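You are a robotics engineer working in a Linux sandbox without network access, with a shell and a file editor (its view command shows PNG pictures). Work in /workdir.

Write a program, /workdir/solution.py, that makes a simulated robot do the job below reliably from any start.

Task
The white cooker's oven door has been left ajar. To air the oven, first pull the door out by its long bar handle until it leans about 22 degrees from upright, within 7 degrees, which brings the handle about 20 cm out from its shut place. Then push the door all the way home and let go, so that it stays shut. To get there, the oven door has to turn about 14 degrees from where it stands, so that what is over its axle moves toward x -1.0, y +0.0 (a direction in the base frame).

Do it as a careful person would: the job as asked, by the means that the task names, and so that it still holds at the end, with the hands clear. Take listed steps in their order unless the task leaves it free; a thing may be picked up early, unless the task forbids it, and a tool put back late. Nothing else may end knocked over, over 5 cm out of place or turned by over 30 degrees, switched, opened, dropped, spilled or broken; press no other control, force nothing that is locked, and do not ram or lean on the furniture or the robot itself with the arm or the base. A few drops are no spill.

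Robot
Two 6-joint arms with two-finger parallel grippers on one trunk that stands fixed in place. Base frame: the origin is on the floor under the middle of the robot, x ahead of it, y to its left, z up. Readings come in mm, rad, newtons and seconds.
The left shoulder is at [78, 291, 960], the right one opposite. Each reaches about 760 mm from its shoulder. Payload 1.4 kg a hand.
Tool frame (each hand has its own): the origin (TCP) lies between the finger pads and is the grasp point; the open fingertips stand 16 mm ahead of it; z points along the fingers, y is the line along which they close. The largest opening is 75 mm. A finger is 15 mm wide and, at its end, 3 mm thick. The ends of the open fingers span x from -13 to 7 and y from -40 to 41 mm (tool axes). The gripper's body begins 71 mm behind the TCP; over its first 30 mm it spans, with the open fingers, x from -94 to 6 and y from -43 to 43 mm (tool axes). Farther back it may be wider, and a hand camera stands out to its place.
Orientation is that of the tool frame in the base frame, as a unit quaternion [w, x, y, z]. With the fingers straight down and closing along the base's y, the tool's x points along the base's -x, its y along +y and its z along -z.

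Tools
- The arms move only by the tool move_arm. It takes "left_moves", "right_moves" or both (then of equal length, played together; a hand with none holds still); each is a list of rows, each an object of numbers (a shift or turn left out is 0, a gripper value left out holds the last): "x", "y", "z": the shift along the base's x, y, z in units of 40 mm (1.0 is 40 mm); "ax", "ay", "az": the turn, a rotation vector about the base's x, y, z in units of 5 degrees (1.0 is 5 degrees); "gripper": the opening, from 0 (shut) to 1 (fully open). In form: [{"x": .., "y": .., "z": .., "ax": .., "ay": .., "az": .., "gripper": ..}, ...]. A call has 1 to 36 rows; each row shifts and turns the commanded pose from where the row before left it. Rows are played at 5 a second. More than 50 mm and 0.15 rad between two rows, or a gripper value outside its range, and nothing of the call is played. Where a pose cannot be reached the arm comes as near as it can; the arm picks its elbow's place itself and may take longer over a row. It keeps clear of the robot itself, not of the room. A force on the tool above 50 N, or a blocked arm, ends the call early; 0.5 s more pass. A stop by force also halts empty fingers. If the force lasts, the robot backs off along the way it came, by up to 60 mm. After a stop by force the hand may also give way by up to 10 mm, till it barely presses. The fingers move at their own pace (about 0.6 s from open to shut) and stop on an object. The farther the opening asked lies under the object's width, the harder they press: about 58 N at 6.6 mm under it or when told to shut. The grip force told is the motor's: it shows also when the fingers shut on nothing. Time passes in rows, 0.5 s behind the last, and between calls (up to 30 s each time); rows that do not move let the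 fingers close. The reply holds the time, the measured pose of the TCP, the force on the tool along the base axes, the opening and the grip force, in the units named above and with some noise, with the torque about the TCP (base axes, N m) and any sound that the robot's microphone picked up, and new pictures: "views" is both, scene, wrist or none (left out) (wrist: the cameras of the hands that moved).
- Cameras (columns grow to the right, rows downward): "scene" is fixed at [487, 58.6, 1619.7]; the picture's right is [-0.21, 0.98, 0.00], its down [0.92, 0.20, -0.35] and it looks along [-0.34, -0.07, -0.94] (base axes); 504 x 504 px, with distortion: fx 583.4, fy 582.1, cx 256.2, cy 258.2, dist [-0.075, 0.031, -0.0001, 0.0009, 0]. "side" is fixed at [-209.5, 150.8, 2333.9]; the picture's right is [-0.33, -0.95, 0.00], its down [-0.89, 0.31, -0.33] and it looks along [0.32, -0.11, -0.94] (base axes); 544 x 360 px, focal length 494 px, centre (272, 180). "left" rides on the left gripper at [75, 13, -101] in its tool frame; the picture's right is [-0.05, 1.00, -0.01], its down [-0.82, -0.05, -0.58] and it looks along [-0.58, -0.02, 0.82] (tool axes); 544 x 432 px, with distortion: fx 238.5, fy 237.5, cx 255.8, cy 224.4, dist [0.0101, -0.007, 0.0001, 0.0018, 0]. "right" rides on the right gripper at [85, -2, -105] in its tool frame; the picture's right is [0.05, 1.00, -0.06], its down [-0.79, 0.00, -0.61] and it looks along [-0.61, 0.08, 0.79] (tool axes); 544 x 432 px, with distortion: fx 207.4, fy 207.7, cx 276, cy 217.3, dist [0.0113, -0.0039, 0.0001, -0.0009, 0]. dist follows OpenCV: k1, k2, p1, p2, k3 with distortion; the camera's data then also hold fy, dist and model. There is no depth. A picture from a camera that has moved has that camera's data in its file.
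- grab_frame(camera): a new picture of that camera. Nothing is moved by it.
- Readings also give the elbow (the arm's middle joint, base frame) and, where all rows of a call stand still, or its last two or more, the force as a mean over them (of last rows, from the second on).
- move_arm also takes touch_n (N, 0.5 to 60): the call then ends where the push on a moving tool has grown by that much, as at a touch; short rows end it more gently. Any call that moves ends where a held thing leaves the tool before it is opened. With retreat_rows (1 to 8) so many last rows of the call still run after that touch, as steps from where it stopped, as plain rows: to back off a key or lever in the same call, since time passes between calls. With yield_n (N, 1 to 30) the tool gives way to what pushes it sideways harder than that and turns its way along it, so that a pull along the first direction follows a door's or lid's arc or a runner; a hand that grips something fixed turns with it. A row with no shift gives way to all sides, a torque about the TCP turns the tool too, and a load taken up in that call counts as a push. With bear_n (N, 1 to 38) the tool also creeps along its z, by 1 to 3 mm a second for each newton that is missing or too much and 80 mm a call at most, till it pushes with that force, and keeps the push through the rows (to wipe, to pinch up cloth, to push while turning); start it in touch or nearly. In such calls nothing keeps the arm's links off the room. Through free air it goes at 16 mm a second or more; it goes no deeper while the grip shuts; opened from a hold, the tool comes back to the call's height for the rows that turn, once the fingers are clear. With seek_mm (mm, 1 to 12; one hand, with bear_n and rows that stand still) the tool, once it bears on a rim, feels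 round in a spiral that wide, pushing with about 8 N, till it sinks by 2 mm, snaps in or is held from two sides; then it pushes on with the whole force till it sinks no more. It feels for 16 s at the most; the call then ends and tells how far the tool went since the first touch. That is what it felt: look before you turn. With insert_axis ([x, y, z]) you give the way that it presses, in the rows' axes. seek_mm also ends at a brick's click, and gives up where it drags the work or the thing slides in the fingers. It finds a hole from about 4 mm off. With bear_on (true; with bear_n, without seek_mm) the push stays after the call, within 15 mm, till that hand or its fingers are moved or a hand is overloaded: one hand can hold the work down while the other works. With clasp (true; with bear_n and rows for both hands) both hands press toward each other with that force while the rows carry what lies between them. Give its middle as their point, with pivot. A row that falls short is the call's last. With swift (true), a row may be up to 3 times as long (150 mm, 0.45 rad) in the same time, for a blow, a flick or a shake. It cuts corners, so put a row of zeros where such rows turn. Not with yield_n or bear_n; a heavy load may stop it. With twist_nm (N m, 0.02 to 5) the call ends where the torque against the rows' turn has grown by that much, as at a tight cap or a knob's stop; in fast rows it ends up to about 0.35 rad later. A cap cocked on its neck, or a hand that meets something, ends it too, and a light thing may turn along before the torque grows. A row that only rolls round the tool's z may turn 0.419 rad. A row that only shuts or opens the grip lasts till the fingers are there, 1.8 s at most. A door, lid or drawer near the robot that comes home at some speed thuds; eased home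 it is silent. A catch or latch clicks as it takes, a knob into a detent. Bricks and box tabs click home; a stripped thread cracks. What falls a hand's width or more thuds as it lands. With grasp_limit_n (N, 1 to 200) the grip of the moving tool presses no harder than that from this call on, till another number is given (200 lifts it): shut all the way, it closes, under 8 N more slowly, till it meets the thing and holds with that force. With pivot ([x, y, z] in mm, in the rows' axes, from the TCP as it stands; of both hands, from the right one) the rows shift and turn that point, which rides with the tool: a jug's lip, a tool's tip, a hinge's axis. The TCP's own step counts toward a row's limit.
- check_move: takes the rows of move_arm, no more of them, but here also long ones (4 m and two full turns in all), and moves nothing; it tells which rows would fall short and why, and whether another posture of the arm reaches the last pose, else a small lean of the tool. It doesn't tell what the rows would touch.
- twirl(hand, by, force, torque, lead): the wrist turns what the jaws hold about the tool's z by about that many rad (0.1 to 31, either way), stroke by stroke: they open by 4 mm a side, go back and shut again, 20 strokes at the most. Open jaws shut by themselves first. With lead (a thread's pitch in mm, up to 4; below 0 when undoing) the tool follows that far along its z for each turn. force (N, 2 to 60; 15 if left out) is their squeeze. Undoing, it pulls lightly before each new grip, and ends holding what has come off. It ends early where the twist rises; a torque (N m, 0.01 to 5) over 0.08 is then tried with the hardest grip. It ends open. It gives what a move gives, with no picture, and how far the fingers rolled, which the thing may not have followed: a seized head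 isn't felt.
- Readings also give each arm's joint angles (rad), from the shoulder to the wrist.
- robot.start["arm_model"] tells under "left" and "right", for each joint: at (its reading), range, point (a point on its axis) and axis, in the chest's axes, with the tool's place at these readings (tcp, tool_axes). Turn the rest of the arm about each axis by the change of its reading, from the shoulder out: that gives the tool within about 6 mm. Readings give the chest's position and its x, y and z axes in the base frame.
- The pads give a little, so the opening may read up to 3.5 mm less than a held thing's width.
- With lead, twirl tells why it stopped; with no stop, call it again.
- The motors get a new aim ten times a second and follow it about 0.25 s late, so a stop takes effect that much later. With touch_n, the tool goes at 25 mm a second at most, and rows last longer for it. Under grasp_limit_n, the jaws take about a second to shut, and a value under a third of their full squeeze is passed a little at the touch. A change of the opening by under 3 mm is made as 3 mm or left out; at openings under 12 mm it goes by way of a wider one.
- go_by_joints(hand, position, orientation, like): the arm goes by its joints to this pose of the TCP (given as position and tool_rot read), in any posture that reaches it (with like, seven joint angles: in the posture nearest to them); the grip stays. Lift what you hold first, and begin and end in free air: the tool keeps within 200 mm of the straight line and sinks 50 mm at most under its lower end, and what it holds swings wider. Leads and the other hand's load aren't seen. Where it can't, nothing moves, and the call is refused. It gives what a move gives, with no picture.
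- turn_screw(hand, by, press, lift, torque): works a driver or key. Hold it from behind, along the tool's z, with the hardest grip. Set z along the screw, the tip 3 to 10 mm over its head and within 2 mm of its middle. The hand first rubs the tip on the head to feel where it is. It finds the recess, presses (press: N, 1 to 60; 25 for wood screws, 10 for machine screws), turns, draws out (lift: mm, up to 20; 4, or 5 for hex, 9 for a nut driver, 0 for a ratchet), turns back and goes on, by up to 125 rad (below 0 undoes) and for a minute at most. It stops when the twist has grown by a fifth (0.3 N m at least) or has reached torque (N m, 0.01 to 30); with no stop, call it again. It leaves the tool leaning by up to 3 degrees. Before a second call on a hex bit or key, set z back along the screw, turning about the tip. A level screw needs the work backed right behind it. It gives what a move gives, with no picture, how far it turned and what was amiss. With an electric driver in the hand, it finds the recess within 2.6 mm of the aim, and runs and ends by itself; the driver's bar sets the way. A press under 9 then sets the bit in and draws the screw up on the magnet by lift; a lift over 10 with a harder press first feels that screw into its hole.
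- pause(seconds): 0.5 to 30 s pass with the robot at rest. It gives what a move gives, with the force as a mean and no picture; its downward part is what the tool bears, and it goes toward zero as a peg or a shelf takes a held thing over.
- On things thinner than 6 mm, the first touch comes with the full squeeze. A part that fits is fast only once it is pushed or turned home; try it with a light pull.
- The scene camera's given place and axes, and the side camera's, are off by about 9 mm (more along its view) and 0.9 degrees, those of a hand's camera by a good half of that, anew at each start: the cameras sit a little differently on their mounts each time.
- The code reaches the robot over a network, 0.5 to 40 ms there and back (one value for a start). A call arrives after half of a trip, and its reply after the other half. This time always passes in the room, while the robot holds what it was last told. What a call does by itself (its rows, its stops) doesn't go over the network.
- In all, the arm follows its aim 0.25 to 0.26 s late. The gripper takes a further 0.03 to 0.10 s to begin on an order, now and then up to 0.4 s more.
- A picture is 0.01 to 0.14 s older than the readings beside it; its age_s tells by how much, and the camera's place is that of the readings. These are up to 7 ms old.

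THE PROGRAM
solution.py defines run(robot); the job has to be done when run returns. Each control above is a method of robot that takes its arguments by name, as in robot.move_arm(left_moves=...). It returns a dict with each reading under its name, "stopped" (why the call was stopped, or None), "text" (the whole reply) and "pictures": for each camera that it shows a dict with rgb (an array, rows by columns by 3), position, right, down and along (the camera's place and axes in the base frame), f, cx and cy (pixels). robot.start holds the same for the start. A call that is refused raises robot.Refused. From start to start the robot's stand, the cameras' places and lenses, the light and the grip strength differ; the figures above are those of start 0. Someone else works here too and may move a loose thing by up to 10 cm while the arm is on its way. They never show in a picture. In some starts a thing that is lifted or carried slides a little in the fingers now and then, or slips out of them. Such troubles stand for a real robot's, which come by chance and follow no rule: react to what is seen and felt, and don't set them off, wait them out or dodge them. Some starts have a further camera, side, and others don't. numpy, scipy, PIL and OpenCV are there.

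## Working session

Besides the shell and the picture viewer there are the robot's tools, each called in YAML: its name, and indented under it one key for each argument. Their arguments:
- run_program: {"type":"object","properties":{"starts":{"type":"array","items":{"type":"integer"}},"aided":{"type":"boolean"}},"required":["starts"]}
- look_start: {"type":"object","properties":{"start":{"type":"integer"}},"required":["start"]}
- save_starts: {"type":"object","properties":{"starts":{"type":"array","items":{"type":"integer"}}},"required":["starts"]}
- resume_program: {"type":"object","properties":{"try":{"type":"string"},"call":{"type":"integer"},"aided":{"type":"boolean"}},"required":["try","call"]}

Start 0 reads:
time: 0.0
left_position: [296.9, 151.5, 1029.7]
left_tool_rot: [0.0, -0.001, 1.0, -0.004]
left_ft_force: [0.5, 0.3, 0.6]
left_wrist_torque: [0.0, -0.02, -0.01]
left_finger_gap: 75.0
left_gripper_force: 0.1
left_joint angles: [0.482, 0.188, 0.0, 1.421, 1.529, 1.562, 0.483]
left_elbow: [122.0, 267.9, 1218.9]
right_position: [253.9, -102.9, 1031.4]
right_tool_rot: [0.004, -0.001, 1.0, 0.0]
right_ft_force: [0.2, 0.4, -0.1]
right_wrist_torque: [0.01, -0.01, -0.02]
right_finger_gap: 75.0
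right_gripper_force: 0.0
right_joint angles: [0.695, 0.154, 0.0, 1.454, 1.529, 1.576, 0.693]
right_elbow: [106.1, -260.8, 1221.1]
chest position: [-0.1, 0.0, 959.9]
chest axes: [[1.0, -0.0001, 0.0], [0.0001, 1.0, 0.0], [0.0, 0.0, 1.0]]
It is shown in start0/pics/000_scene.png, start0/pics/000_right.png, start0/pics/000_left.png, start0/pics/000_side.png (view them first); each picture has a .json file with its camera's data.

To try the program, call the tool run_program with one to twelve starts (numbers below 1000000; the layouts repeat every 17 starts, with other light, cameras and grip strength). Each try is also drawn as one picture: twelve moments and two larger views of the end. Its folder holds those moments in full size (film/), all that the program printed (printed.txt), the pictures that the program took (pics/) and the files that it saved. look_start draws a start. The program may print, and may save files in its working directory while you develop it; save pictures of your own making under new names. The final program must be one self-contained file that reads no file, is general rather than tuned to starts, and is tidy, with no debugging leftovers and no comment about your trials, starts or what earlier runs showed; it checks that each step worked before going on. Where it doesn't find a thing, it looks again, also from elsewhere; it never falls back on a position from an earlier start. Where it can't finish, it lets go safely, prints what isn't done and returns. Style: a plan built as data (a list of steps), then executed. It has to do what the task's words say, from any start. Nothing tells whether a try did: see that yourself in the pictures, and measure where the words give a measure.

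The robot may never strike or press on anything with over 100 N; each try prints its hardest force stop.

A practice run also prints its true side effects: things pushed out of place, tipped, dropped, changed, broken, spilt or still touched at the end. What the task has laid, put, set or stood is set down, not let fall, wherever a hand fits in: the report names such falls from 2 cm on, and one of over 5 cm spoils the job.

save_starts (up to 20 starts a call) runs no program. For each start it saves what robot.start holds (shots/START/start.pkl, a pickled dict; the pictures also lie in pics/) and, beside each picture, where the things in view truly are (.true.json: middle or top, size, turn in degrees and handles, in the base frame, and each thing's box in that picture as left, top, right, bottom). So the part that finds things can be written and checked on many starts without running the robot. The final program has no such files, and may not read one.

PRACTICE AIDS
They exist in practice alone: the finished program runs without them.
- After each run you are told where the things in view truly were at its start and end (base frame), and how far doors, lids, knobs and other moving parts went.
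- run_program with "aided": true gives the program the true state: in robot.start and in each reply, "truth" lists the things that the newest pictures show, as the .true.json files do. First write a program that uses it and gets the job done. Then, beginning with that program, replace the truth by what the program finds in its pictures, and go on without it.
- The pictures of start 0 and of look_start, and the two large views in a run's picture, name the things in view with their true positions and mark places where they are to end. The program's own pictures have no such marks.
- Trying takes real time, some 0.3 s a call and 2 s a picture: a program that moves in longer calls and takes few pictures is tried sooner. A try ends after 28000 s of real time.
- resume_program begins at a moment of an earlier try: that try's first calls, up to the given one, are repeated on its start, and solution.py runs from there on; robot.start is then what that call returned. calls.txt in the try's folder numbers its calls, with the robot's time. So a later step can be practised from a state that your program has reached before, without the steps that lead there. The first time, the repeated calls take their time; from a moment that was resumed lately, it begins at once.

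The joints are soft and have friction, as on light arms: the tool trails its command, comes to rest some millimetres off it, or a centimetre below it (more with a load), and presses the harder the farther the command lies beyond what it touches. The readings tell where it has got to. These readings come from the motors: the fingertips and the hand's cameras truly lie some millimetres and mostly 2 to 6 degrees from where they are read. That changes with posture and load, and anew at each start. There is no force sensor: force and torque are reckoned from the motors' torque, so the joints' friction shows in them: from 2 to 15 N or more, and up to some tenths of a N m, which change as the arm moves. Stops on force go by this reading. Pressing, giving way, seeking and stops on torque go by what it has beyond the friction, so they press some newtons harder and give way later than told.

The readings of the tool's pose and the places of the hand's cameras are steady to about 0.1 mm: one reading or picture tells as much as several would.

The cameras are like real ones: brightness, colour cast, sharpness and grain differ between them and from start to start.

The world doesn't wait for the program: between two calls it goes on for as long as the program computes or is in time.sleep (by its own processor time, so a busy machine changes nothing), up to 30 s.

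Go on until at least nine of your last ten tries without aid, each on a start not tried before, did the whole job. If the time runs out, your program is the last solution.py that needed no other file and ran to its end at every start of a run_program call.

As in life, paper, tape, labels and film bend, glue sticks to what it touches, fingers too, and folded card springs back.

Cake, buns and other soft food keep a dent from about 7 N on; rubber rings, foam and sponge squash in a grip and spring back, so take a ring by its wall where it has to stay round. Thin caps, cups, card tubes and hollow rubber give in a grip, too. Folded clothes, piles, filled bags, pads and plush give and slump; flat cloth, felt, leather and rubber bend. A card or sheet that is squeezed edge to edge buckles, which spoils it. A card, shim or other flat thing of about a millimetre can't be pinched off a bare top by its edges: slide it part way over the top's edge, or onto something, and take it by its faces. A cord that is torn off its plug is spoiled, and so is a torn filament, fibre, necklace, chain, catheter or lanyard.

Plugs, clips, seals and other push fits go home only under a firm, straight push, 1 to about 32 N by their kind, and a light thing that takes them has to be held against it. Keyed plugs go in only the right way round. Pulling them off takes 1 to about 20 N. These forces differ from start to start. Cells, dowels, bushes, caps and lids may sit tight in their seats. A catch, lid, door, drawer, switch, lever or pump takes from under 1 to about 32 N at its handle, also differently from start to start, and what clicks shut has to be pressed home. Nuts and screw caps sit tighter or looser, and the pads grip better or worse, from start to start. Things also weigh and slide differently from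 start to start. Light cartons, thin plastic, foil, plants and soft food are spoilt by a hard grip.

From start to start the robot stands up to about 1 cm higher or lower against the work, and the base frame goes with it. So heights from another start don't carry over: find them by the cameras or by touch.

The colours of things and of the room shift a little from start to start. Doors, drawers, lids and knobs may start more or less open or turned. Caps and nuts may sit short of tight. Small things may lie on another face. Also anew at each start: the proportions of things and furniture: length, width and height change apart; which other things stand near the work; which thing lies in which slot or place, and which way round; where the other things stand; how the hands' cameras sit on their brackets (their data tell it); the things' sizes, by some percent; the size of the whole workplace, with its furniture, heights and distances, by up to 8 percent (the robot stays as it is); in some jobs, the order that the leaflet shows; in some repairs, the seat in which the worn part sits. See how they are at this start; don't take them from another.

```bash
cd /workdir; ls -laR . | head -60; for f in start0/pics/*.json; do echo $f; cat $f; echo; done
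```

```text
.:
total 16
drwxr-xr-x  4 agent agent 4096 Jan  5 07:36 .
drwxr-xr-x 22 root  root  4096 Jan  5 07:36 ..
drwxr-xr-x  2 agent agent 4096 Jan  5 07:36 pics
drwxr-xr-x  3 agent agent 4096 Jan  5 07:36 start0

./pics:
total 8
drwxr-xr-x 2 agent agent 4096 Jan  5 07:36 .
drwxr-xr-x 4 agent agent 4096 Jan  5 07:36 ..

./start0:
total 12
drwxr-xr-x 3 agent agent 4096 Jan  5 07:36 .
drwxr-xr-x 4 agent agent 4096 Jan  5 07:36 ..
drwxr-xr-x 2 agent agent 4096 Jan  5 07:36 pics

./start0/pics:
total 1332
drwxr-xr-x 2 agent agent   4096 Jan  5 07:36 .
drwxr-xr-x 3 agent agent   4096 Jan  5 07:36 ..
-rw-r--r-- 1 agent agent    275 Jan  1  1970 000_left.json
-rw-r--r-- 1 agent agent 339195 Jan  1  1970 000_left.png
-rw-r--r-- 1 agent agent    276 Jan  1  1970 000_right.json
-rw-r--r-- 1 agent agent 323397 Jan  1  1970 000_right.png
-rw-r--r-- 1 agent agent    270 Jan  1  1970 000_scene.json
-rw-r--r-- 1 agent agent 368539 Jan  1  1970 000_scene.png
-rw-r--r-- 1 agent agent    198 Jan  1  1970 000_side.json
-rw-r--r-- 1 agent agent 304191 Jan  1  1970 000_side.png
start0/pics/000_left.json
{"position": [222.2, 165.9, 1129.4], "right": [0.0502, 0.9987, -0.0017], "down": [0.8161, -0.0401, 0.5765], "along": [0.5757, -0.0304, -0.8171], "f": 238.5, "cx": 255.8, "cy": 224.4, "fy": 237.5, "dist": [0.0101, -0.007, 0.0001, 0.0018, 0], "model": "radial", "age_s": 0.101}
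start0/pics/000_right.json
{"position": [167.2, -107.0, 1135.9], "right": [-0.0534, 0.9966, 0.0625], "down": [0.7832, 0.0029, 0.6218], "along": [0.6195, 0.0821, -0.7806], "f": 207.4, "cx": 276.0, "cy": 217.3, "fy": 207.7, "dist": [0.0113, -0.0039, 0.0001, -0.0009, 0], "model": "radial", "age_s": 0.101}
start0/pics/000_scene.json
{"position": [487.0, 58.6, 1619.7], "right": [-0.2085, 0.978, 0.0], "down": [0.9179, 0.1957, -0.3452], "along": [-0.3376, -0.072, -0.9385], "f": 583.4, "cx": 256.2, "cy": 258.2, "fy": 582.1, "dist": [-0.075, 0.031, -0.0001, 0.0009, 0], "model": "radial", "age_s": 0.112}
start0/pics/000_side.json
{"position": [-209.5, 150.8, 2333.9], "right": [-0.3255, -0.9455, 0.0], "down": [-0.8911, 0.3068, -0.3343], "along": [0.3161, -0.1088, -0.9425], "f": 494.5, "cx": 272.0, "cy": 180.0, "age_s": 0.101}
```

View /workdir/start0/pics/000_scene.png

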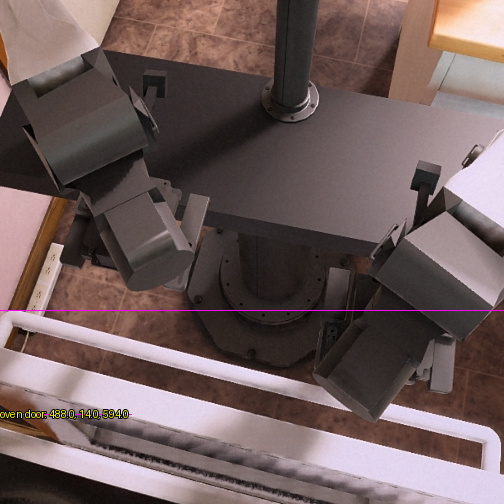

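View /workdir/start0/pics/000_right.png

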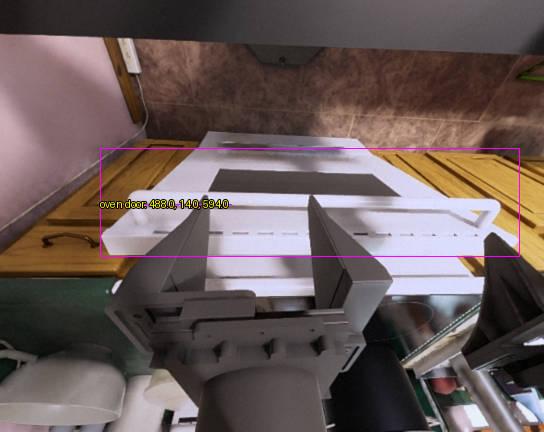

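View /workdir/start0/pics/000_left.png

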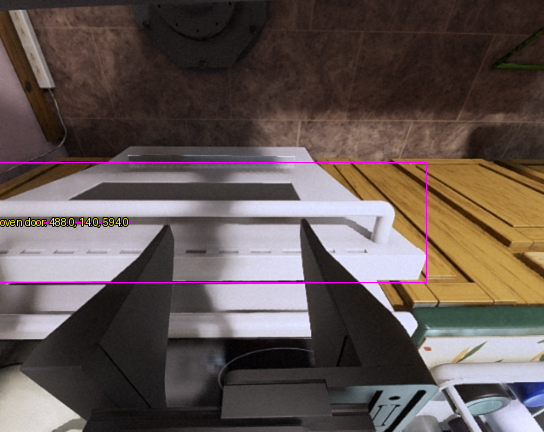

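View /workdir/start0/pics/000_side.png

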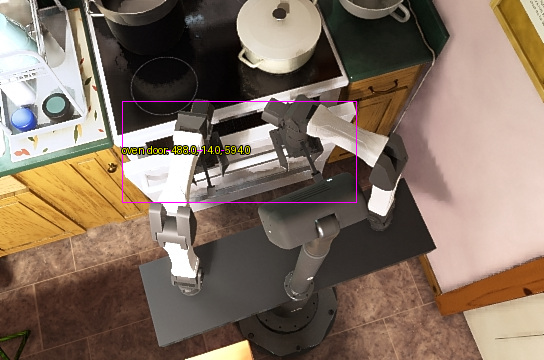

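save_starts:
  starts: [0,1,2,3,4,5,6,7,8,9,10,11,12,13,14,15,16,17,18,19]

```text
shots/0: start.pkl, pics/000_scene.true.json, pics/000_right.true.json, pics/000_left.true.json, pics/000_side.true.json
shots/1: start.pkl, pics/000_scene.true.json, pics/000_right.true.json, pics/000_left.true.json
shots/2: start.pkl, pics/000_scene.true.json, pics/000_right.true.json, pics/000_left.true.json, pics/000_side.true.json
shots/3: start.pkl, pics/000_scene.true.json, pics/000_right.true.json, pics/000_left.true.json, pics/000_side.true.json
shots/4: start.pkl, pics/000_scene.true.json, pics/000_right.true.json, pics/000_left.true.json, pics/000_side.true.json
shots/5: start.pkl, pics/000_scene.true.json, pics/000_right.true.json, pics/000_left.true.json, pics/000_side.true.json
shots/6: start.pkl, pics/000_scene.true.json, pics/000_right.true.json, pics/000_left.true.json, pics/000_side.true.json
shots/7: start.pkl, pics/000_scene.true.json, pics/000_right.true.json, pics/000_left.true.json, pics/000_side.true.json
shots/8: start.pkl, pics/000_scene.true.json, pics/000_right.true.json, pics/000_left.true.json, pics/000_side.true.json
shots/9: start.pkl, pics/000_scene.true.json, pics/000_right.true.json, pics/000_left.true.json, pics/000_side.true.json
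shots/10: start.pkl, pics/000_scene.true.json, pics/000_right.true.json, pics/000_left.true.json, pics/000_side.true.json
shots/11: start.pkl, pics/000_scene.true.json, pics/000_right.true.json, pics/000_left.true.json, pics/000_side.true.json
shots/12: start.pkl, pics/000_scene.true.json, pics/000_right.true.json, pics/000_left.true.json, pics/000_side.true.json
shots/13: start.pkl, pics/000_scene.true.json, pics/000_right.true.json, pics/000_left.true.json, pics/000_side.true.json
shots/14: start.pkl, pics/000_scene.true.json, pics/000_right.true.json, pics/000_left.true.json, pics/000_side.true.json
shots/15: start.pkl, pics/000_scene.true.json, pics/000_right.true.json, pics/000_left.true.json
shots/16: start.pkl, pics/000_scene.true.json, pics/000_right.true.json, pics/000_left.true.json
shots/17: start.pkl, pics/000_scene.true.json, pics/000_right.true.json, pics/000_left.true.json, pics/000_side.true.json
shots/18: start.pkl, pics/000_scene.true.json, pics/000_right.true.json, pics/000_left.true.json
shots/19: start.pkl, pics/000_scene.true.json, pics/000_right.true.json, pics/000_left.true.json, pics/000_side.true.json
```

```bash
cd /workdir; ls shots/0 shots/0/pics; cat shots/0/pics/*.true.json; python3 -c "
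import pickle
d=pickle.load(open('shots/0/start.pkl','rb'))
for k,v in d.items():
    if k=='pictures':
        for c,p in v.items(): print(c,{a:(b if a!='rgb' else b.shape) for a,b in p.items()})
    else: print(k,repr(v))
"; for i in $(seq 0 19); do echo $i; cat shots/$i/pics/000_left.true.json; echo; done; nproc; python3 -V; python3 -c "import cv2,scipy,numpy;print(cv2.__version__,scipy.__version__,numpy.__version__)"; pip list 2>/dev/null
```

```text
shots/0:
pics
start.pkl

shots/0/pics:
000_left.json
000_left.png
000_left.true.json
000_right.json
000_right.png
000_right.true.json
000_scene.json
000_scene.png
000_scene.true.json
000_side.json
000_side.png
000_side.true.json
{"time_s": 0.0, "things": [{"name": "oven door", "centre": [488.0, 14.0, 594.0], "handles": [[380.0, 18.0, 837.0]], "moves": "turns", "axis": [-0.04, -1.0, 0.0], "pivot": [513.0, 13.0, 294.0], "now": 8.0, "shut_open": [0.0, 88.0], "box": [-34, 162, 426, 282]}]}{"time_s": 0.0, "things": [{"name": "oven door", "centre": [488.0, 14.0, 594.0], "handles": [[380.0, 18.0, 837.0]], "moves": "turns", "axis": [-0.04, -1.0, 0.0], "pivot": [513.0, 13.0, 294.0], "now": 8.0, "shut_open": [0.0, 88.0], "box": [100, 148, 519, 256]}]}{"time_s": 0.0, "things": [{"name": "oven door", "centre": [488.0, 14.0, 594.0], "handles": [[380.0, 18.0, 837.0]], "moves": "turns", "axis": [-0.04, -1.0, 0.0], "pivot": [513.0, 13.0, 294.0], "now": 8.0, "shut_open": [0.0, 88.0], "box": [-7, 310, 520, 519]}]}{"time_s": 0.0, "things": [{"name": "oven door", "centre": [488.0, 14.0, 594.0], "handles": [[380.0, 18.0, 837.0]], "moves": "turns", "axis": [-0.04, -1.0, 0.0], "pivot": [513.0, 13.0, 294.0], "now": 8.0, "shut_open": [0.0, 88.0], "box": [122, 101, 356, 202]}]}stopped None
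text 'time: 0.0\nleft_position: [296.9, 151.5, 1029.7]\nleft_tool_rot: [0.0, -0.001, 1.0, -0.004]\nleft_ft_force: [0.5, 0.3, 0.6]\nleft_wrist_torque: [0.0, -0.02, -0.01]\nleft_finger_gap: 75.0\nleft_gripper_force: 0.1\nleft_joint angles: [0.482, 0.188, 0.0, 1.421, 1.529, 1.562, 0.483]\nleft_elbow: [122.0, 267.9, 1218.9]\nright_position: [253.9, -102.9, 1031.4]\nright_tool_rot: [0.004, -0.001, 1.0, 0.0]\nright_ft_force: [0.2, 0.4, -0.1]\nright_wrist_torque: [0.01, -0.01, -0.02]\nright_finger_gap: 75.0\nright_gripper_force: 0.0\nright_joint angles: [0.695, 0.154, 0.0, 1.454, 1.529, 1.576, 0.693]\nright_elbow: [106.1, -260.8, 1221.1]\nchest position: [-0.1, 0.0, 959.9]\nchest axes: [[1.0, -0.0001, 0.0], [0.0001, 1.0, 0.0], [0.0, 0.0, 1.0]]'
time 0.0
left_position [296.9, 151.5, 1029.7]
left_tool_rot [0.0, -0.001, 1.0, -0.004]
left_ft_force [0.5, 0.3, 0.6]
left_wrist_torque [0.0, -0.02, -0.01]
left_finger_gap 75.0
left_gripper_force 0.1
left_joint angles [0.482, 0.188, 0.0, 1.421, 1.529, 1.562, 0.483]
left_elbow [122.0, 267.9, 1218.9]
right_position [253.9, -102.9, 1031.4]
right_tool_rot [0.004, -0.001, 1.0, 0.0]
right_ft_force [0.2, 0.4, -0.1]
right_wrist_torque [0.01, -0.01, -0.02]
right_finger_gap 75.0
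right_gripper_force 0.0
right_joint angles [0.695, 0.154, 0.0, 1.454, 1.529, 1.576, 0.693]
right_elbow [106.1, -260.8, 1221.1]
chest position [-0.1, 0.0, 959.9]
chest axes [[1.0, -0.0001, 0.0], [0.0001, 1.0, 0.0], [0.0, 0.0, 1.0]]
scene {'position': array([ 487. ,   58.6, 1619.7]), 'right': array([-0.2085,  0.978 ,  0.    ]), 'down': array([ 0.9179,  0.1957, -0.3452]), 'along': array([-0.3376, -0.072 , -0.9385]), 'f': 583.4, 'cx': 256.2, 'cy': 258.2, 'fy': 582.1, 'dist': array([-0.075 ,  0.031 , -0.0001,  0.0009,  0.    ]), 'model': 'radial', 'age_s': 0.112, 'rgb': (504, 504, 3)}
right {'position': array([ 167.2, -107. , 1135.9]), 'right': array([-0.0534,  0.9966,  0.0625]), 'down': array([0.7832, 0.0029, 0.6218]), 'along': array([ 0.6195,  0.0821, -0.7806]), 'f': 207.4, 'cx': 276.0, 'cy': 217.3, 'fy': 207.7, 'dist': array([ 0.0113, -0.0039,  0.0001, -0.0009,  0.    ]), 'model': 'radial', 'age_s': 0.101, 'rgb': (432, 544, 3)}
left {'position': array([ 222.2,  165.9, 1129.4]), 'right': array([ 0.0502,  0.9987, -0.0017]), 'down': array([ 0.8161, -0.0401,  0.5765]), 'along': array([ 0.5757, -0.0304, -0.8171]), 'f': 238.5, 'cx': 255.8, 'cy': 224.4, 'fy': 237.5, 'dist': array([ 0.0101, -0.007 ,  0.0001,  0.0018,  0.    ]), 'model': 'radial', 'age_s': 0.101, 'rgb': (432, 544, 3)}
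side {'position': array([-209.5,  150.8, 2333.9]), 'right': array([-0.3255, -0.9455,  0.    ]), 'down': array([-0.8911,  0.3068, -0.3343]), 'along': array([ 0.3161, -0.1088, -0.9425]), 'f': 494.5, 'cx': 272.0, 'cy': 180.0, 'age_s': 0.101, 'rgb': (360, 544, 3)}
arm_model {'left': {'at': [0.48119, 0.18815, 0.0, 1.4207, 1.52821, 1.56224, 0.48328], 'range': [[-2.58309, 3.01942], [-1.53589, 2.05949], [0.0, 0.0], [0.03491, 3.05433], [-1.53589, 1.53589], [0.03491, 3.10669], [-2.05949, 2.05949]], 'point': [[60.0, 300.0, -40.9], [77.7, 290.7, 0.0], [77.7, 290.7, 0.0], [121.5, 267.9, 259.3], [340.5, 153.5, 309.9], [375.9, 135.1, 236.1], [340.8, 153.0, 200.7]], 'axis': [[0.0, 0.0, -1.0], [0.4629, 0.8864, 0.0], [0.0, 0.0, 0.0], [0.4629, 0.8864, 0.0], [0.4629, 0.8864, 0.0], [0.8864, -0.4629, 0.0044], [0.0, 0.0096, 1.0]], 'slides': [False, False, False, False, False, False, False], 'tcp': [296.8, 151.7, 69.7], 'tool_axes': [[-1.0, -0.002, 0.0], [-0.002, 1.0, -0.0096], [0.0, -0.0096, -1.0]]}, 'right': {'at': [0.69534, 0.15376, 0.0, 1.45316, 1.52804, 1.57673, 0.6929], 'range': [[-2.58309, 3.01942], [-1.53589, 2.05949], [0.0, 0.0], [0.03491, 3.05433], [-1.53589, 1.53589], [0.03491, 3.10669], [-2.05949, 2.05949]], 'point': [[60.0, -300.0, -40.9], [75.3, -287.2, 0.0], [75.3, -287.2, 0.0], [106.4, -261.3, 260.9], [296.0, -103.0, 312.0], [326.8, -77.4, 238.2], [296.7, -102.7, 202.7]], 'axis': [[0.0, 0.0, 1.0], [-0.6407, 0.7678, 0.0], [0.0, 0.0, 0.0], [-0.6407, 0.7678, 0.0], [-0.6407, 0.7678, 0.0], [-0.7678, -0.6407, -0.0065], [0.0088, -0.0004, -1.0]], 'slides': [False, False, False, False, False, False, False], 'tcp': [253.9, -102.9, 71.3], 'tool_axes': [[-1.0, -0.0025, -0.0088], [-0.0025, 1.0, -0.0004], [0.0088, -0.0004, -1.0]]}}
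0
{"time_s": 0.0, "things": [{"name": "oven door", "centre": [488.0, 14.0, 594.0], "handles": [[380.0, 18.0, 837.0]], "moves": "turns", "axis": [-0.04, -1.0, 0.0], "pivot": [513.0, 13.0, 294.0], "now": 8.0, "shut_open": [0.0, 88.0], "box": [-34, 162, 426, 282]}]}
1
{"time_s": 0.0, "things": [{"name": "oven door", "centre": [466.0, 122.0, 586.0], "handles": [[363.0, 115.0, 817.0]], "moves": "turns", "axis": [0.06, -1.0, 0.0], "pivot": [489.0, 123.0, 299.0], "now": 8.0, "shut_open": [0.0, 88.0], "box": [-55, 146, 465, 258]}, {"name": "dutch oven lid", "centre": [697.0, -60.0, 1037.0], "size": [253.0, 253.0, 51.0], "yaw": -86.0, "tilt": 0, "foot_top_z": [1012.0, 1063.0], "box": [-21, 394, 139, 487]}, {"name": "dutch oven", "centre": [697.0, -60.0, 960.0], "size": [329.0, 247.0, 104.0], "yaw": -51.0, "tilt": 0, "foot_top_z": [908.0, 1012.0], "box": [-23, 333, 111, 429]}]}
2
{"time_s": 0.0, "things": [{"name": "oven door", "centre": [463.0, 22.0, 582.0], "handles": [[357.0, 29.0, 821.0]], "moves": "turns", "axis": [-0.07, -1.0, 0.0], "pivot": [487.0, 20.0, 288.0], "now": 8.0, "shut_open": [0.0, 88.0], "box": [69, 151, 476, 257]}, {"name": "dutch oven", "centre": [675.0, -194.0, 966.0], "size": [338.0, 254.0, 105.0], "yaw": -59.0, "tilt": 0, "foot_top_z": [914.0, 1019.0], "box": [40, 311, 196, 403]}, {"name": "dutch oven lid", "centre": [675.0, -194.0, 1045.0], "size": [260.0, 260.0, 52.0], "yaw": -94.0, "tilt": 0, "foot_top_z": [1019.0, 1071.0], "box": [32, 376, 190, 442]}]}
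3
{"time_s": 0.0, "things": [{"name": "oven door", "centre": [486.0, 44.0, 559.0], "handles": [[382.0, 53.0, 792.0]], "moves": "turns", "axis": [-0.08, -1.0, 0.0], "pivot": [510.0, 42.0, 270.0], "now": 8.0, "shut_open": [0.0, 88.0], "box": [22, 115, 495, 252]}, {"name": "dutch oven", "centre": [691.0, -170.0, 934.0], "size": [332.0, 249.0, 102.0], "yaw": -60.0, "tilt": 0, "foot_top_z": [883.0, 986.0], "box": [75, 317, 171, 373]}, {"name": "dutch oven lid", "centre": [691.0, -170.0, 1011.0], "size": [255.0, 255.0, 50.0], "yaw": -95.0, "tilt": 0, "foot_top_z": [986.0, 1036.0], "box": [68, 368, 182, 428]}]}
4
{"time_s": 0.0, "things": [{"name": "oven door", "centre": [431.0, 46.0, 584.0], "handles": [[328.0, 56.0, 817.0]], "moves": "turns", "axis": [-0.1, -1.0, 0.0], "pivot": [455.0, 44.0, 297.0], "now": 8.0, "shut_open": [0.0, 88.0], "box": [-3, 110, 453, 245]}, {"name": "dutch oven lid", "centre": [632.0, -170.0, 1037.0], "size": [254.0, 254.0, 51.0], "yaw": -96.0, "tilt": 0, "foot_top_z": [1011.0, 1063.0], "box": [-7, 405, 106, 443]}, {"name": "dutch oven", "centre": [632.0, -170.0, 959.0], "size": [330.0, 248.0, 104.0], "yaw": -61.0, "tilt": 0, "foot_top_z": [907.0, 1011.0], "box": [-6, 311, 127, 430]}]}
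5
{"time_s": 0.0, "things": [{"name": "oven door", "centre": [514.0, 100.0, 563.0], "handles": [[410.0, 103.0, 795.0]], "moves": "turns", "axis": [-0.03, -1.0, 0.0], "pivot": [537.0, 99.0, 275.0], "now": 8.0, "shut_open": [0.0, 88.0], "box": [-1, 145, 439, 246]}]}
6
{"time_s": 0.0, "things": [{"name": "oven door", "centre": [412.0, 5.0, 585.0], "handles": [[309.0, 16.0, 817.0]], "moves": "turns", "axis": [-0.1, -0.99, 0.0], "pivot": [435.0, 3.0, 298.0], "now": 8.0, "shut_open": [0.0, 88.0], "box": [0, 138, 445, 247]}, {"name": "dutch oven lid", "centre": [611.0, -213.0, 1038.0], "size": [253.0, 253.0, 52.0], "yaw": -96.0, "tilt": 0, "foot_top_z": [1012.0, 1063.0], "box": [0, 402, 142, 442]}, {"name": "dutch oven", "centre": [611.0, -213.0, 960.0], "size": [330.0, 247.0, 104.0], "yaw": -61.0, "tilt": 0, "foot_top_z": [908.0, 1012.0], "box": [0, 323, 163, 437]}, {"name": "flask lid", "centre": [644.0, 484.0, 937.0], "size": [84.0, 84.0, 41.0], "yaw": -96.0, "tilt": 0, "foot_top_z": [917.0, 957.0], "box": [477, 340, 563, 381]}]}
7
{"time_s": 0.0, "things": [{"name": "oven door", "centre": [492.0, 84.0, 547.0], "handles": [[389.0, 84.0, 777.0]], "moves": "turns", "axis": [0.0, -1.0, 0.0], "pivot": [515.0, 84.0, 263.0], "now": 8.0, "shut_open": [0.0, 88.0], "box": [-26, 129, 437, 262]}, {"name": "flask lid", "centre": [673.0, 579.0, 886.0], "size": [83.0, 83.0, 39.0], "yaw": -90.0, "tilt": 0, "foot_top_z": [866.0, 905.0], "box": [472, 327, 553, 366]}, {"name": "dutch oven lid", "centre": [710.0, -110.0, 992.0], "size": [251.0, 251.0, 49.0], "yaw": -90.0, "tilt": 0, "foot_top_z": [967.0, 1016.0], "box": [-24, 397, 150, 446]}]}
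8
{"time_s": 0.0, "things": [{"name": "oven door", "centre": [509.0, 15.0, 615.0], "handles": [[399.0, 17.0, 863.0]], "moves": "turns", "axis": [-0.02, -1.0, 0.0], "pivot": [535.0, 14.0, 309.0], "now": 8.0, "shut_open": [0.0, 88.0], "box": [-18, 129, 508, 275]}, {"name": "dutch oven", "centre": [741.0, -198.0, 1015.0], "size": [352.0, 264.0, 109.0], "yaw": -56.0, "tilt": 0, "foot_top_z": [960.0, 1069.0], "box": [-17, 335, 164, 443]}, {"name": "dutch oven lid", "centre": [741.0, -198.0, 1096.0], "size": [270.0, 270.0, 54.0], "yaw": -91.0, "tilt": 0, "foot_top_z": [1069.0, 1123.0], "box": [-13, 414, 153, 443]}]}
9
{"time_s": 0.0, "things": [{"name": "oven door", "centre": [452.0, 123.0, 569.0], "handles": [[349.0, 113.0, 802.0]], "moves": "turns", "axis": [0.09, -1.0, 0.0], "pivot": [476.0, 125.0, 280.0], "now": 8.0, "shut_open": [0.0, 88.0], "box": [-10, 90, 440, 290]}, {"name": "dutch oven", "centre": [691.0, -54.0, 944.0], "size": [331.0, 249.0, 101.0], "yaw": -50.0, "tilt": 0, "foot_top_z": [893.0, 995.0], "box": [3, 335, 194, 439]}, {"name": "dutch oven lid", "centre": [691.0, -54.0, 1020.0], "size": [255.0, 255.0, 50.0], "yaw": -85.0, "tilt": 0, "foot_top_z": [995.0, 1045.0], "box": [2, 412, 193, 440]}]}
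10
{"time_s": 0.0, "things": [{"name": "oven door", "centre": [453.0, 107.0, 567.0], "handles": [[352.0, 108.0, 796.0]], "moves": "turns", "axis": [-0.01, -1.0, 0.0], "pivot": [477.0, 107.0, 284.0], "now": 8.0, "shut_open": [0.0, 88.0], "box": [-19, 91, 446, 217]}, {"name": "dutch oven lid", "centre": [669.0, -88.0, 1013.0], "size": [250.0, 250.0, 51.0], "yaw": -90.0, "tilt": 0, "foot_top_z": [988.0, 1038.0], "box": [10, 333, 161, 404]}, {"name": "dutch oven", "centre": [669.0, -88.0, 937.0], "size": [325.0, 244.0, 102.0], "yaw": -55.0, "tilt": 0, "foot_top_z": [885.0, 988.0], "box": [18, 281, 167, 377]}, {"name": "flask lid", "centre": [636.0, 599.0, 913.0], "size": [83.0, 83.0, 40.0], "yaw": -90.0, "tilt": 0, "foot_top_z": [893.0, 933.0], "box": [477, 306, 555, 347]}]}
11
{"time_s": 0.0, "things": [{"name": "oven door", "centre": [499.0, 108.0, 599.0], "handles": [[392.0, 96.0, 842.0]], "moves": "turns", "axis": [0.11, -0.99, 0.0], "pivot": [524.0, 111.0, 298.0], "now": 8.0, "shut_open": [0.0, 88.0], "box": [-12, 137, 469, 301]}]}
12
{"time_s": 0.0, "things": [{"name": "oven door", "centre": [464.0, 60.0, 600.0], "handles": [[357.0, 49.0, 842.0]], "moves": "turns", "axis": [0.1, -1.0, 0.0], "pivot": [489.0, 62.0, 301.0], "now": 8.0, "shut_open": [0.0, 88.0], "box": [-20, 133, 445, 325]}, {"name": "dutch oven", "centre": [713.0, -121.0, 990.0], "size": [344.0, 258.0, 107.0], "yaw": -49.0, "tilt": 0, "foot_top_z": [937.0, 1044.0], "box": [-24, 380, 162, 475]}]}
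13
{"time_s": 0.0, "things": [{"name": "oven door", "centre": [480.0, 71.0, 576.0], "handles": [[376.0, 71.0, 809.0]], "moves": "turns", "axis": [-0.01, -1.0, 0.0], "pivot": [503.0, 71.0, 288.0], "now": 8.0, "shut_open": [0.0, 88.0], "box": [-32, 166, 474, 285]}, {"name": "dutch oven lid", "centre": [700.0, -127.0, 1030.0], "size": [254.0, 254.0, 52.0], "yaw": -90.0, "tilt": 0, "foot_top_z": [1005.0, 1056.0], "box": [-6, 408, 154, 468]}, {"name": "dutch oven", "centre": [700.0, -127.0, 952.0], "size": [331.0, 248.0, 104.0], "yaw": -55.0, "tilt": 0, "foot_top_z": [900.0, 1005.0], "box": [1, 343, 126, 432]}]}
14
{"time_s": 0.0, "things": [{"name": "oven door", "centre": [453.0, 47.0, 595.0], "handles": [[345.0, 45.0, 838.0]], "moves": "turns", "axis": [0.02, -1.0, 0.0], "pivot": [477.0, 47.0, 295.0], "now": 8.0, "shut_open": [0.0, 88.0], "box": [-17, 87, 479, 322]}, {"name": "dutch oven", "centre": [687.0, -154.0, 986.0], "size": [344.0, 258.0, 107.0], "yaw": -54.0, "tilt": 0, "foot_top_z": [932.0, 1039.0], "box": [-9, 389, 162, 452]}, {"name": "dutch oven lid", "centre": [687.0, -154.0, 1066.0], "size": [265.0, 265.0, 53.0], "yaw": -89.0, "tilt": 0, "foot_top_z": [1039.0, 1092.0]}]}
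15
{"time_s": 0.0, "things": [{"name": "oven door", "centre": [491.0, 58.0, 593.0], "handles": [[383.0, 60.0, 836.0]], "moves": "turns", "axis": [-0.02, -1.0, 0.0], "pivot": [516.0, 57.0, 293.0], "now": 8.0, "shut_open": [0.0, 88.0], "box": [42, 143, 412, 244]}]}
16
{"time_s": 0.0, "things": [{"name": "oven door", "centre": [456.0, 54.0, 555.0], "handles": [[353.0, 53.0, 787.0]], "moves": "turns", "axis": [0.01, -1.0, 0.0], "pivot": [480.0, 54.0, 269.0], "now": 8.0, "shut_open": [0.0, 88.0], "box": [-21, 107, 497, 239]}, {"name": "dutch oven lid", "centre": [678.0, -140.0, 1004.0], "size": [253.0, 253.0, 50.0], "yaw": -90.0, "tilt": 0, "foot_top_z": [979.0, 1029.0], "box": [-31, 386, 173, 468]}, {"name": "dutch oven", "centre": [678.0, -140.0, 928.0], "size": [329.0, 247.0, 101.0], "yaw": -55.0, "tilt": 0, "foot_top_z": [878.0, 979.0], "box": [-24, 315, 166, 410]}]}
17
{"time_s": 0.0, "things": [{"name": "oven door", "centre": [488.0, 14.0, 594.0], "handles": [[380.0, 18.0, 837.0]], "moves": "turns", "axis": [-0.04, -1.0, 0.0], "pivot": [513.0, 13.0, 294.0], "now": 8.0, "shut_open": [0.0, 88.0], "box": [-15, 128, 454, 264]}, {"name": "dutch oven", "centre": [712.0, -199.0, 986.0], "size": [345.0, 259.0, 107.0], "yaw": -57.0, "tilt": 0, "foot_top_z": [932.0, 1040.0], "box": [-28, 333, 169, 441]}, {"name": "dutch oven lid", "centre": [712.0, -199.0, 1066.0], "size": [265.0, 265.0, 53.0], "yaw": -92.0, "tilt": 0, "foot_top_z": [1040.0, 1093.0], "box": [-29, 417, 159, 448]}]}
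18
{"time_s": 0.0, "things": [{"name": "oven door", "centre": [466.0, 122.0, 586.0], "handles": [[363.0, 115.0, 817.0]], "moves": "turns", "axis": [0.06, -1.0, 0.0], "pivot": [489.0, 123.0, 299.0], "now": 8.0, "shut_open": [0.0, 88.0], "box": [-13, 165, 449, 295]}, {"name": "dutch oven", "centre": [697.0, -60.0, 960.0], "size": [329.0, 247.0, 104.0], "yaw": -51.0, "tilt": 0, "foot_top_z": [908.0, 1012.0], "box": [20, 356, 169, 455]}, {"name": "dutch oven lid", "centre": [697.0, -60.0, 1037.0], "size": [253.0, 253.0, 51.0], "yaw": -86.0, "tilt": 0, "foot_top_z": [1012.0, 1063.0], "box": [10, 425, 165, 456]}]}
19
{"time_s": 0.0, "things": [{"name": "oven door", "centre": [463.0, 22.0, 582.0], "handles": [[357.0, 29.0, 821.0]], "moves": "turns", "axis": [-0.07, -1.0, 0.0], "pivot": [487.0, 20.0, 288.0], "now": 8.0, "shut_open": [0.0, 88.0], "box": [-17, 145, 460, 281]}, {"name": "dutch oven", "centre": [675.0, -194.0, 966.0], "size": [338.0, 254.0, 105.0], "yaw": -59.0, "tilt": 0, "foot_top_z": [914.0, 1019.0], "box": [47, 341, 191, 432]}, {"name": "dutch oven lid", "centre": [675.0, -194.0, 1045.0], "size": [260.0, 260.0, 52.0], "yaw": -94.0, "tilt": 0, "foot_top_z": [1019.0, 1071.0], "box": [17, 410, 189, 464]}]}
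2
Python 3.13.15
4.12.0 1.16.1 2.3.5
```

```bash
cd /workdir; mkdir -p dev; cat > dev/sheet.py <<'E'
import pickle,sys,numpy as np,cv2
def sheet(ims,cols,path,w=None):
    h=max(i.shape[0] for i in ims); W=max(i.shape[1] for i in ims)
    rows=(len(ims)+cols-1)//cols
    S=np.zeros((rows*h,cols*W,3),np.uint8)
    for k,i in enumerate(ims):
        S[k//cols*h:k//cols*h+i.shape[0],k%cols*W:k%cols*W+i.shape[1]]=i
    if w: S=cv2.resize(S,(w,int(S.shape[0]*w/S.shape[1])),interpolation=cv2.INTER_AREA)
    cv2.imwrite(path,S[:,:,::-1])
if __name__=='__main__':
  for cam in ['scene','left','right','side']:
    ims=[]
    for s in range(20):
        d=pickle.load(open(f'shots/{s}/start.pkl','rb'))
        if cam in d['pictures']:
            im=d['pictures'][cam]['rgb'].copy()
            cv2.putText(im,str(s),(5,25),0,1,(255,255,0),2)
            ims.append(im)
            p=d['pictures'][cam]
            print(cam,s,im.shape,p['position'],p['along'],p['f'],p['cx'],p['cy'], d.get(cam+'_position'),d.get(cam+'_tool_rot'))
    sheet(ims,5,f'dev/sheet_{cam}.png',2000)
E
python3 dev/sheet.py
```

```text
scene 0 (504, 504, 3) [ 487.    58.6 1619.7] [-0.3376 -0.072  -0.9385] 583.4 256.2 258.2 None None
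scene 1 (504, 504, 3) [  53.7   76.2 1612.7] [ 0.2668  0.0193 -0.9636] 507.9 249.1 240.4 None None
scene 2 (504, 504, 3) [ 582.1  944.8 1439.3] [-0.319  -0.8319 -0.4541] 613.4 252.5 248.7 None None
scene 3 (504, 504, 3) [ 190.2  150.  1600.2] [ 0.0955 -0.1907 -0.977 ] 562.1 259.4 259.9 None None
scene 4 (504, 504, 3) [ 450.1  713.7 1251.5] [-0.3448 -0.8449 -0.4089] 632.0 236.9 253.0 None None
scene 5 (504, 504, 3) [  21.6  151.  1566.8] [ 0.3771 -0.1277 -0.9173] 557.2 252.5 245.6 None None
scene 6 (504, 504, 3) [ 197.    15.  1634.9] [ 0.0301  0.0847 -0.996 ] 589.3 247.2 260.5 None None
scene 7 (504, 504, 3) [ 169.4  -53.9 1572.5] [ 0.1461  0.2075 -0.9673] 607.3 255.4 256.6 None None
scene 8 (504, 504, 3) [ 440.7  655.  1308.6] [-0.2252 -0.8669 -0.4447] 581.4 253.3 253.0 None None
scene 9 (504, 504, 3) [  92.7  -94.3 1579.3] [ 0.1863  0.2767 -0.9427] 632.0 266.2 250.2 None None
scene 10 (504, 504, 3) [ 103.6  982.5 1555.4] [ 0.0843 -0.8162 -0.5715] 638.3 260.2 265.2 None None
scene 11 (504, 504, 3) [ 527.4 -459.1 1368.1] [-0.3656  0.7535 -0.5464] 558.5 246.8 244.7 None None
scene 12 (504, 504, 3) [ 439.1 -414.1 1450.4] [-0.2873  0.6387 -0.7138] 545.7 245.7 251.3 None None
scene 13 (504, 504, 3) [ 262.6  634.7 1362.5] [ 0.0104 -0.8009 -0.5988] 619.5 248.7 244.5 None None
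scene 14 (504, 504, 3) [ 150.3   51.4 1656.1] [ 0.0863 -0.0198 -0.9961] 508.8 258.9 261.4 None None
scene 15 (504, 504, 3) [   5.2  208.  1970.4] [ 0.2372 -0.1719 -0.9561] 625.7 245.7 260.8 None None
scene 16 (504, 504, 3) [ 166.5  -71.7 1591.9] [ 0.094   0.2061 -0.974 ] 577.8 250.1 244.5 None None
scene 17 (504, 504, 3) [ 474.9  112.4 1617.3] [-0.3154 -0.1552 -0.9362] 632.0 253.6 241.1 None None
scene 18 (504, 504, 3) [  64.4   50.4 1612.2] [ 0.2366  0.0878 -0.9676] 516.5 259.6 267.1 None None
scene 19 (504, 504, 3) [  98.1  -99.  1615.9] [ 0.1859  0.1971 -0.9626] 619.5 259.2 243.9 None None
left 0 (432, 544, 3) [ 222.2  165.9 1129.4] [ 0.5757 -0.0304 -0.8171] 238.5 255.8 224.4 [296.9, 151.5, 1029.7] [0.0, -0.001, 1.0, -0.004]
left 1 (432, 544, 3) [ 229.   255.1 1094. ] [ 0.5678 -0.0094 -0.8232] 227.4 269.5 214.8 [312.8, 240.8, 992.9] [0.001, 0.0, 1.0, 0.001]
left 2 (432, 544, 3) [ 222.3  136.6 1073.4] [ 0.5911 -0.1106 -0.7989] 180.7 264.8 216.6 [306.4, 129.5, 970.5] [-0.001, 0.001, 1.0, -0.004]
left 3 (432, 544, 3) [ 218.6  167.9 1087.7] [ 0.6498 -0.096  -0.7541] 231.5 275.7 212.2 [295.4, 156.6, 988.7] [0.003, 0.002, 1.0, 0.002]
left 4 (432, 544, 3) [ 238.5  236.  1067.3] [ 0.5969 -0.0314 -0.8017] 224.7 275.3 217.1 [317.8, 230.8, 965.7] [-0.007, 0.001, 1.0, 0.004]
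left 5 (432, 544, 3) [ 300.4  278.4 1044.5] [ 0.6133 -0.1184 -0.781 ] 187.7 277.4 210.9 [384.1, 274.4, 944.5] [0.003, -0.001, 1.0, -0.003]
left 6 (432, 544, 3) [ 255.9  208.7 1068.6] [ 0.5432 -0.1152 -0.8317] 201.8 281.9 216.6 [335.8, 206.1, 967.0] [0.001, 0.0, 1.0, -0.004]
left 7 (432, 544, 3) [ 282.4  271.  1030.3] [ 0.6443 -0.0993 -0.7583] 203.8 264.3 214.4 [368.5, 267.3, 927.2] [0.006, -0.001, 1.0, 0.004]
left 8 (432, 544, 3) [ 225.3  149.9 1113.3] [ 0.6555 -0.0944 -0.7493] 240.9 272.8 208.4 [304.2, 137.4, 1012.4] [0.002, 0.002, 1.0, -0.001]
left 9 (432, 544, 3) [ 237.2  282.3 1052.9] [ 0.6444 -0.0057 -0.7647] 204.8 273.2 209.7 [321.1, 275.3, 951.5] [0.001, -0.002, 1.0, 0.0]
left 10 (432, 544, 3) [ 236.   316.3 1105.6] [ 0.6382 -0.1037 -0.7628] 249.6 274.2 209.0 [319.6, 306.3, 1000.9] [0.0, 0.004, 1.0, 0.004]
left 11 (432, 544, 3) [ 212.4  269.4 1093.9] [ 0.605  -0.0709 -0.793 ] 208.7 274.9 225.0 [294.5, 259.8, 990.6] [-0.003, 0.0, 1.0, -0.003]
left 12 (432, 544, 3) [ 233.1  240.7 1117.1] [ 0.5714 -0.0231 -0.8204] 212.2 272.3 222.7 [318.9, 231.7, 1014.9] [0.001, 0.001, 1.0, -0.004]
left 13 (432, 544, 3) [ 209.2  180.5 1090.3] [ 0.5545 -0.0855 -0.8278] 232.9 255.7 222.9 [287.0, 170.1, 989.7] [0.0, -0.001, 1.0, -0.003]
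left 14 (432, 544, 3) [ 240.6  240.9 1087.6] [ 0.5936 -0.0178 -0.8045] 255.3 283.8 204.1 [324.9, 227.4, 987.1] [0.003, 0.0, 1.0, 0.006]
left 15 (432, 544, 3) [ 200.   185.5 1124.5] [ 0.6515 -0.0561 -0.7565] 193.5 269.1 203.6 [280.2, 180.2, 1021.8] [0.002, 0.002, 1.0, -0.005]
left 16 (432, 544, 3) [ 271.2  183.6 1061.4] [ 0.6209 -0.0468 -0.7825] 218.0 270.1 229.0 [350.5, 180.0, 961.3] [0.0, 0.002, 1.0, -0.002]
left 17 (432, 544, 3) [ 227.2  148.7 1086.6] [ 0.651  -0.0388 -0.7581] 219.8 270.4 210.4 [303.9, 135.5, 987.1] [0.001, 0.001, 1.0, -0.003]
left 18 (432, 544, 3) [ 200.4  285.9 1103.4] [ 0.5423 -0.07   -0.8373] 224.0 271.5 225.5 [276.6, 279.8, 1002.8] [-0.001, 0.001, 1.0, -0.004]
left 19 (432, 544, 3) [ 211.   172.9 1094.7] [ 0.5842 -0.0452 -0.8103] 215.4 284.2 217.5 [291.3, 162.5, 993.8] [-0.002, -0.001, 1.0, -0.004]
right 0 (432, 544, 3) [ 167.2 -107.  1135.9] [ 0.6195  0.0821 -0.7806] 207.4 276.0 217.3 [253.9, -102.9, 1031.4] [0.004, -0.001, 1.0, 0.0]
right 1 (432, 544, 3) [ 184.8  -54.9 1105.6] [ 0.6322  0.0865 -0.7699] 173.2 262.5 217.7 [268.7, -50.6, 1002.4] [0.003, -0.002, 1.0, -0.001]
right 2 (432, 544, 3) [ 182.1  -76.9 1072.2] [ 0.6159  0.0292 -0.7873] 226.1 271.6 212.7 [261.8, -73.6, 969.6] [-0.002, -0.002, 1.0, -0.006]
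right 3 (432, 544, 3) [ 245.   -88.4 1044.4] [ 0.6393  0.0228 -0.7686] 194.5 262.5 218.9 [323.8, -82.6, 942.5] [0.004, -0.002, 1.0, -0.002]
right 4 (432, 544, 3) [ 185.4  -78.2 1102.3] [ 0.6555  0.1152 -0.7464] 192.1 261.0 226.6 [263.2, -68.5, 998.0] [-0.001, -0.001, 1.0, 0.004]
right 5 (432, 544, 3) [ 186.   -55.1 1049.4] [ 0.6161  0.0853 -0.783 ] 190.1 276.2 223.7 [268.8, -38.6, 945.8] [-0.002, -0.002, 1.0, 0.005]
right 6 (432, 544, 3) [ 172.  -106.3 1104.7] [ 0.6116  0.0217 -0.7909] 192.4 273.4 212.4 [255.7, -92.4, 1002.8] [-0.001, -0.001, 1.0, 0.003]
right 7 (432, 544, 3) [ 177.   -64.2 1073.8] [ 0.5985  0.0475 -0.7997] 257.1 265.2 214.6 [265.8, -58.8, 968.3] [-0.001, -0.001, 1.0, 0.002]
right 8 (432, 544, 3) [ 218.1 -159.4 1112.9] [ 0.558   0.0583 -0.8278] 228.0 285.2 213.1 [300.0, -143.6, 1012.1] [-0.001, -0.002, 1.0, 0.004]
right 9 (432, 544, 3) [ 188.1  -27.2 1053.6] [ 0.5648  0.097  -0.8195] 224.7 275.2 223.0 [272.8, -14.8, 951.7] [0.003, -0.002, 1.0, 0.0]
right 10 (432, 544, 3) [ 184.9  -63.1 1094. ] [ 0.6204  0.0489 -0.7828] 191.6 269.5 207.2 [269.1, -51.9, 993.0] [0.004, 0.0, 1.0, 0.003]
right 11 (432, 544, 3) [ 189.6  -60.5 1096.7] [ 0.655   0.0545 -0.7537] 184.8 282.4 229.0 [268.5, -43.4, 992.2] [-0.001, -0.001, 1.0, 0.009]
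right 12 (432, 544, 3) [ 180.9  -61.6 1096.6] [ 0.6777  0.0485 -0.7336] 244.5 283.3 223.4 [269.4, -48.9, 991.4] [0.003, -0.002, 1.0, -0.001]
right 13 (432, 544, 3) [ 182.2  -82.2 1111.6] [ 0.5784  0.0524 -0.8141] 228.1 275.9 214.2 [262.0, -74.2, 1009.1] [0.001, -0.001, 1.0, 0.006]
right 14 (432, 544, 3) [ 173.3  -93.  1090.4] [ 0.638   0.0282 -0.7695] 198.5 276.8 211.0 [260.2, -80.4, 987.3] [0.0, -0.001, 1.0, 0.006]
right 15 (432, 544, 3) [ 188.4  -51.3 1090.2] [ 0.6328  0.0979 -0.7681] 243.4 268.3 218.9 [270.1, -43.3, 984.1] [0.002, -0.001, 1.0, -0.003]
right 16 (432, 544, 3) [ 180.   -73.4 1067.4] [ 0.6158  0.0242 -0.7875] 221.3 278.2 214.1 [265.9, -57.1, 963.7] [-0.001, -0.002, 1.0, 0.003]
right 17 (432, 544, 3) [ 223.5 -130.1 1092.3] [ 0.5643 -0.0064 -0.8255] 207.2 272.8 211.3 [311.0, -122.7, 986.5] [0.003, -0.002, 1.0, -0.002]
right 18 (432, 544, 3) [ 188.8  -33.8 1073.2] [ 0.6502  0.0772 -0.7559] 191.2 275.4 208.7 [271.4, -24.8, 966.9] [0.001, -0.002, 1.0, 0.001]
right 19 (432, 544, 3) [ 236.4 -105.1 1075.9] [ 0.6374 -0.0047 -0.7705] 199.4 274.7 218.0 [318.1, -89.0, 969.8] [-0.008, -0.003, 1.0, -0.003]
side 0 (360, 544, 3) [-209.5  150.8 2333.9] [ 0.3161 -0.1088 -0.9425] 494.5 272.0 180.0 None None
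side 2 (360, 544, 3) [ 194.4 1708.1 2019.2] [-0.0045 -0.836  -0.5487] 494.5 272.0 180.0 None None
side 3 (360, 544, 3) [ 688.8  -86.8 1863.8] [-0.4097  0.1216 -0.9041] 494.5 272.0 180.0 None None
side 4 (360, 544, 3) [ 688.3 1311.6 1636.3] [-0.3202 -0.8281 -0.4601] 494.5 272.0 180.0 None None
side 5 (360, 544, 3) [ 715.5  232.8 1868.5] [-0.4046 -0.1496 -0.9022] 494.5 272.0 180.0 None None
side 6 (360, 544, 3) [-339.7  363.3 2266.5] [ 0.3577 -0.2539 -0.8987] 494.5 272.0 180.0 None None
side 7 (360, 544, 3) [ 577.5  360.5 1868.7] [-0.2925 -0.2844 -0.913 ] 494.5 272.0 180.0 None None
side 8 (360, 544, 3) [  95.5 1290.5 1726.3] [ 0.1038 -0.8611 -0.4977] 494.5 272.0 180.0 None None
side 9 (360, 544, 3) [ 501.1  341.  1911.5] [-0.2597 -0.253  -0.9319] 494.5 272.0 180.0 None None
side 10 (360, 544, 3) [ 702.4 -241.2 1330.1] [-0.6364  0.4595 -0.6196] 494.5 272.0 180.0 None None
side 11 (360, 544, 3) [1054.7  995.7 1839.7] [-0.4905 -0.6301 -0.602 ] 494.5 272.0 180.0 None None
side 12 (360, 544, 3) [ 410.   146.9 1639.9] [-0.2559 -0.1776 -0.9503] 494.5 272.0 180.0 None None
side 13 (360, 544, 3) [1083.5  833.1 1859.6] [-0.5489 -0.5332 -0.6438] 494.5 272.0 180.0 None None
side 14 (360, 544, 3) [-193.5 -261.  2317.8] [ 0.3094  0.2092 -0.9276] 494.5 272.0 180.0 None None
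side 17 (360, 544, 3) [-208.9  186.2 2329. ] [ 0.3183 -0.1273 -0.9394] 494.5 272.0 180.0 None None
side 19 (360, 544, 3) [ 647.8   72.2 1907.7] [-0.3972 -0.0493 -0.9164] 494.5 272.0 180.0 None None
```

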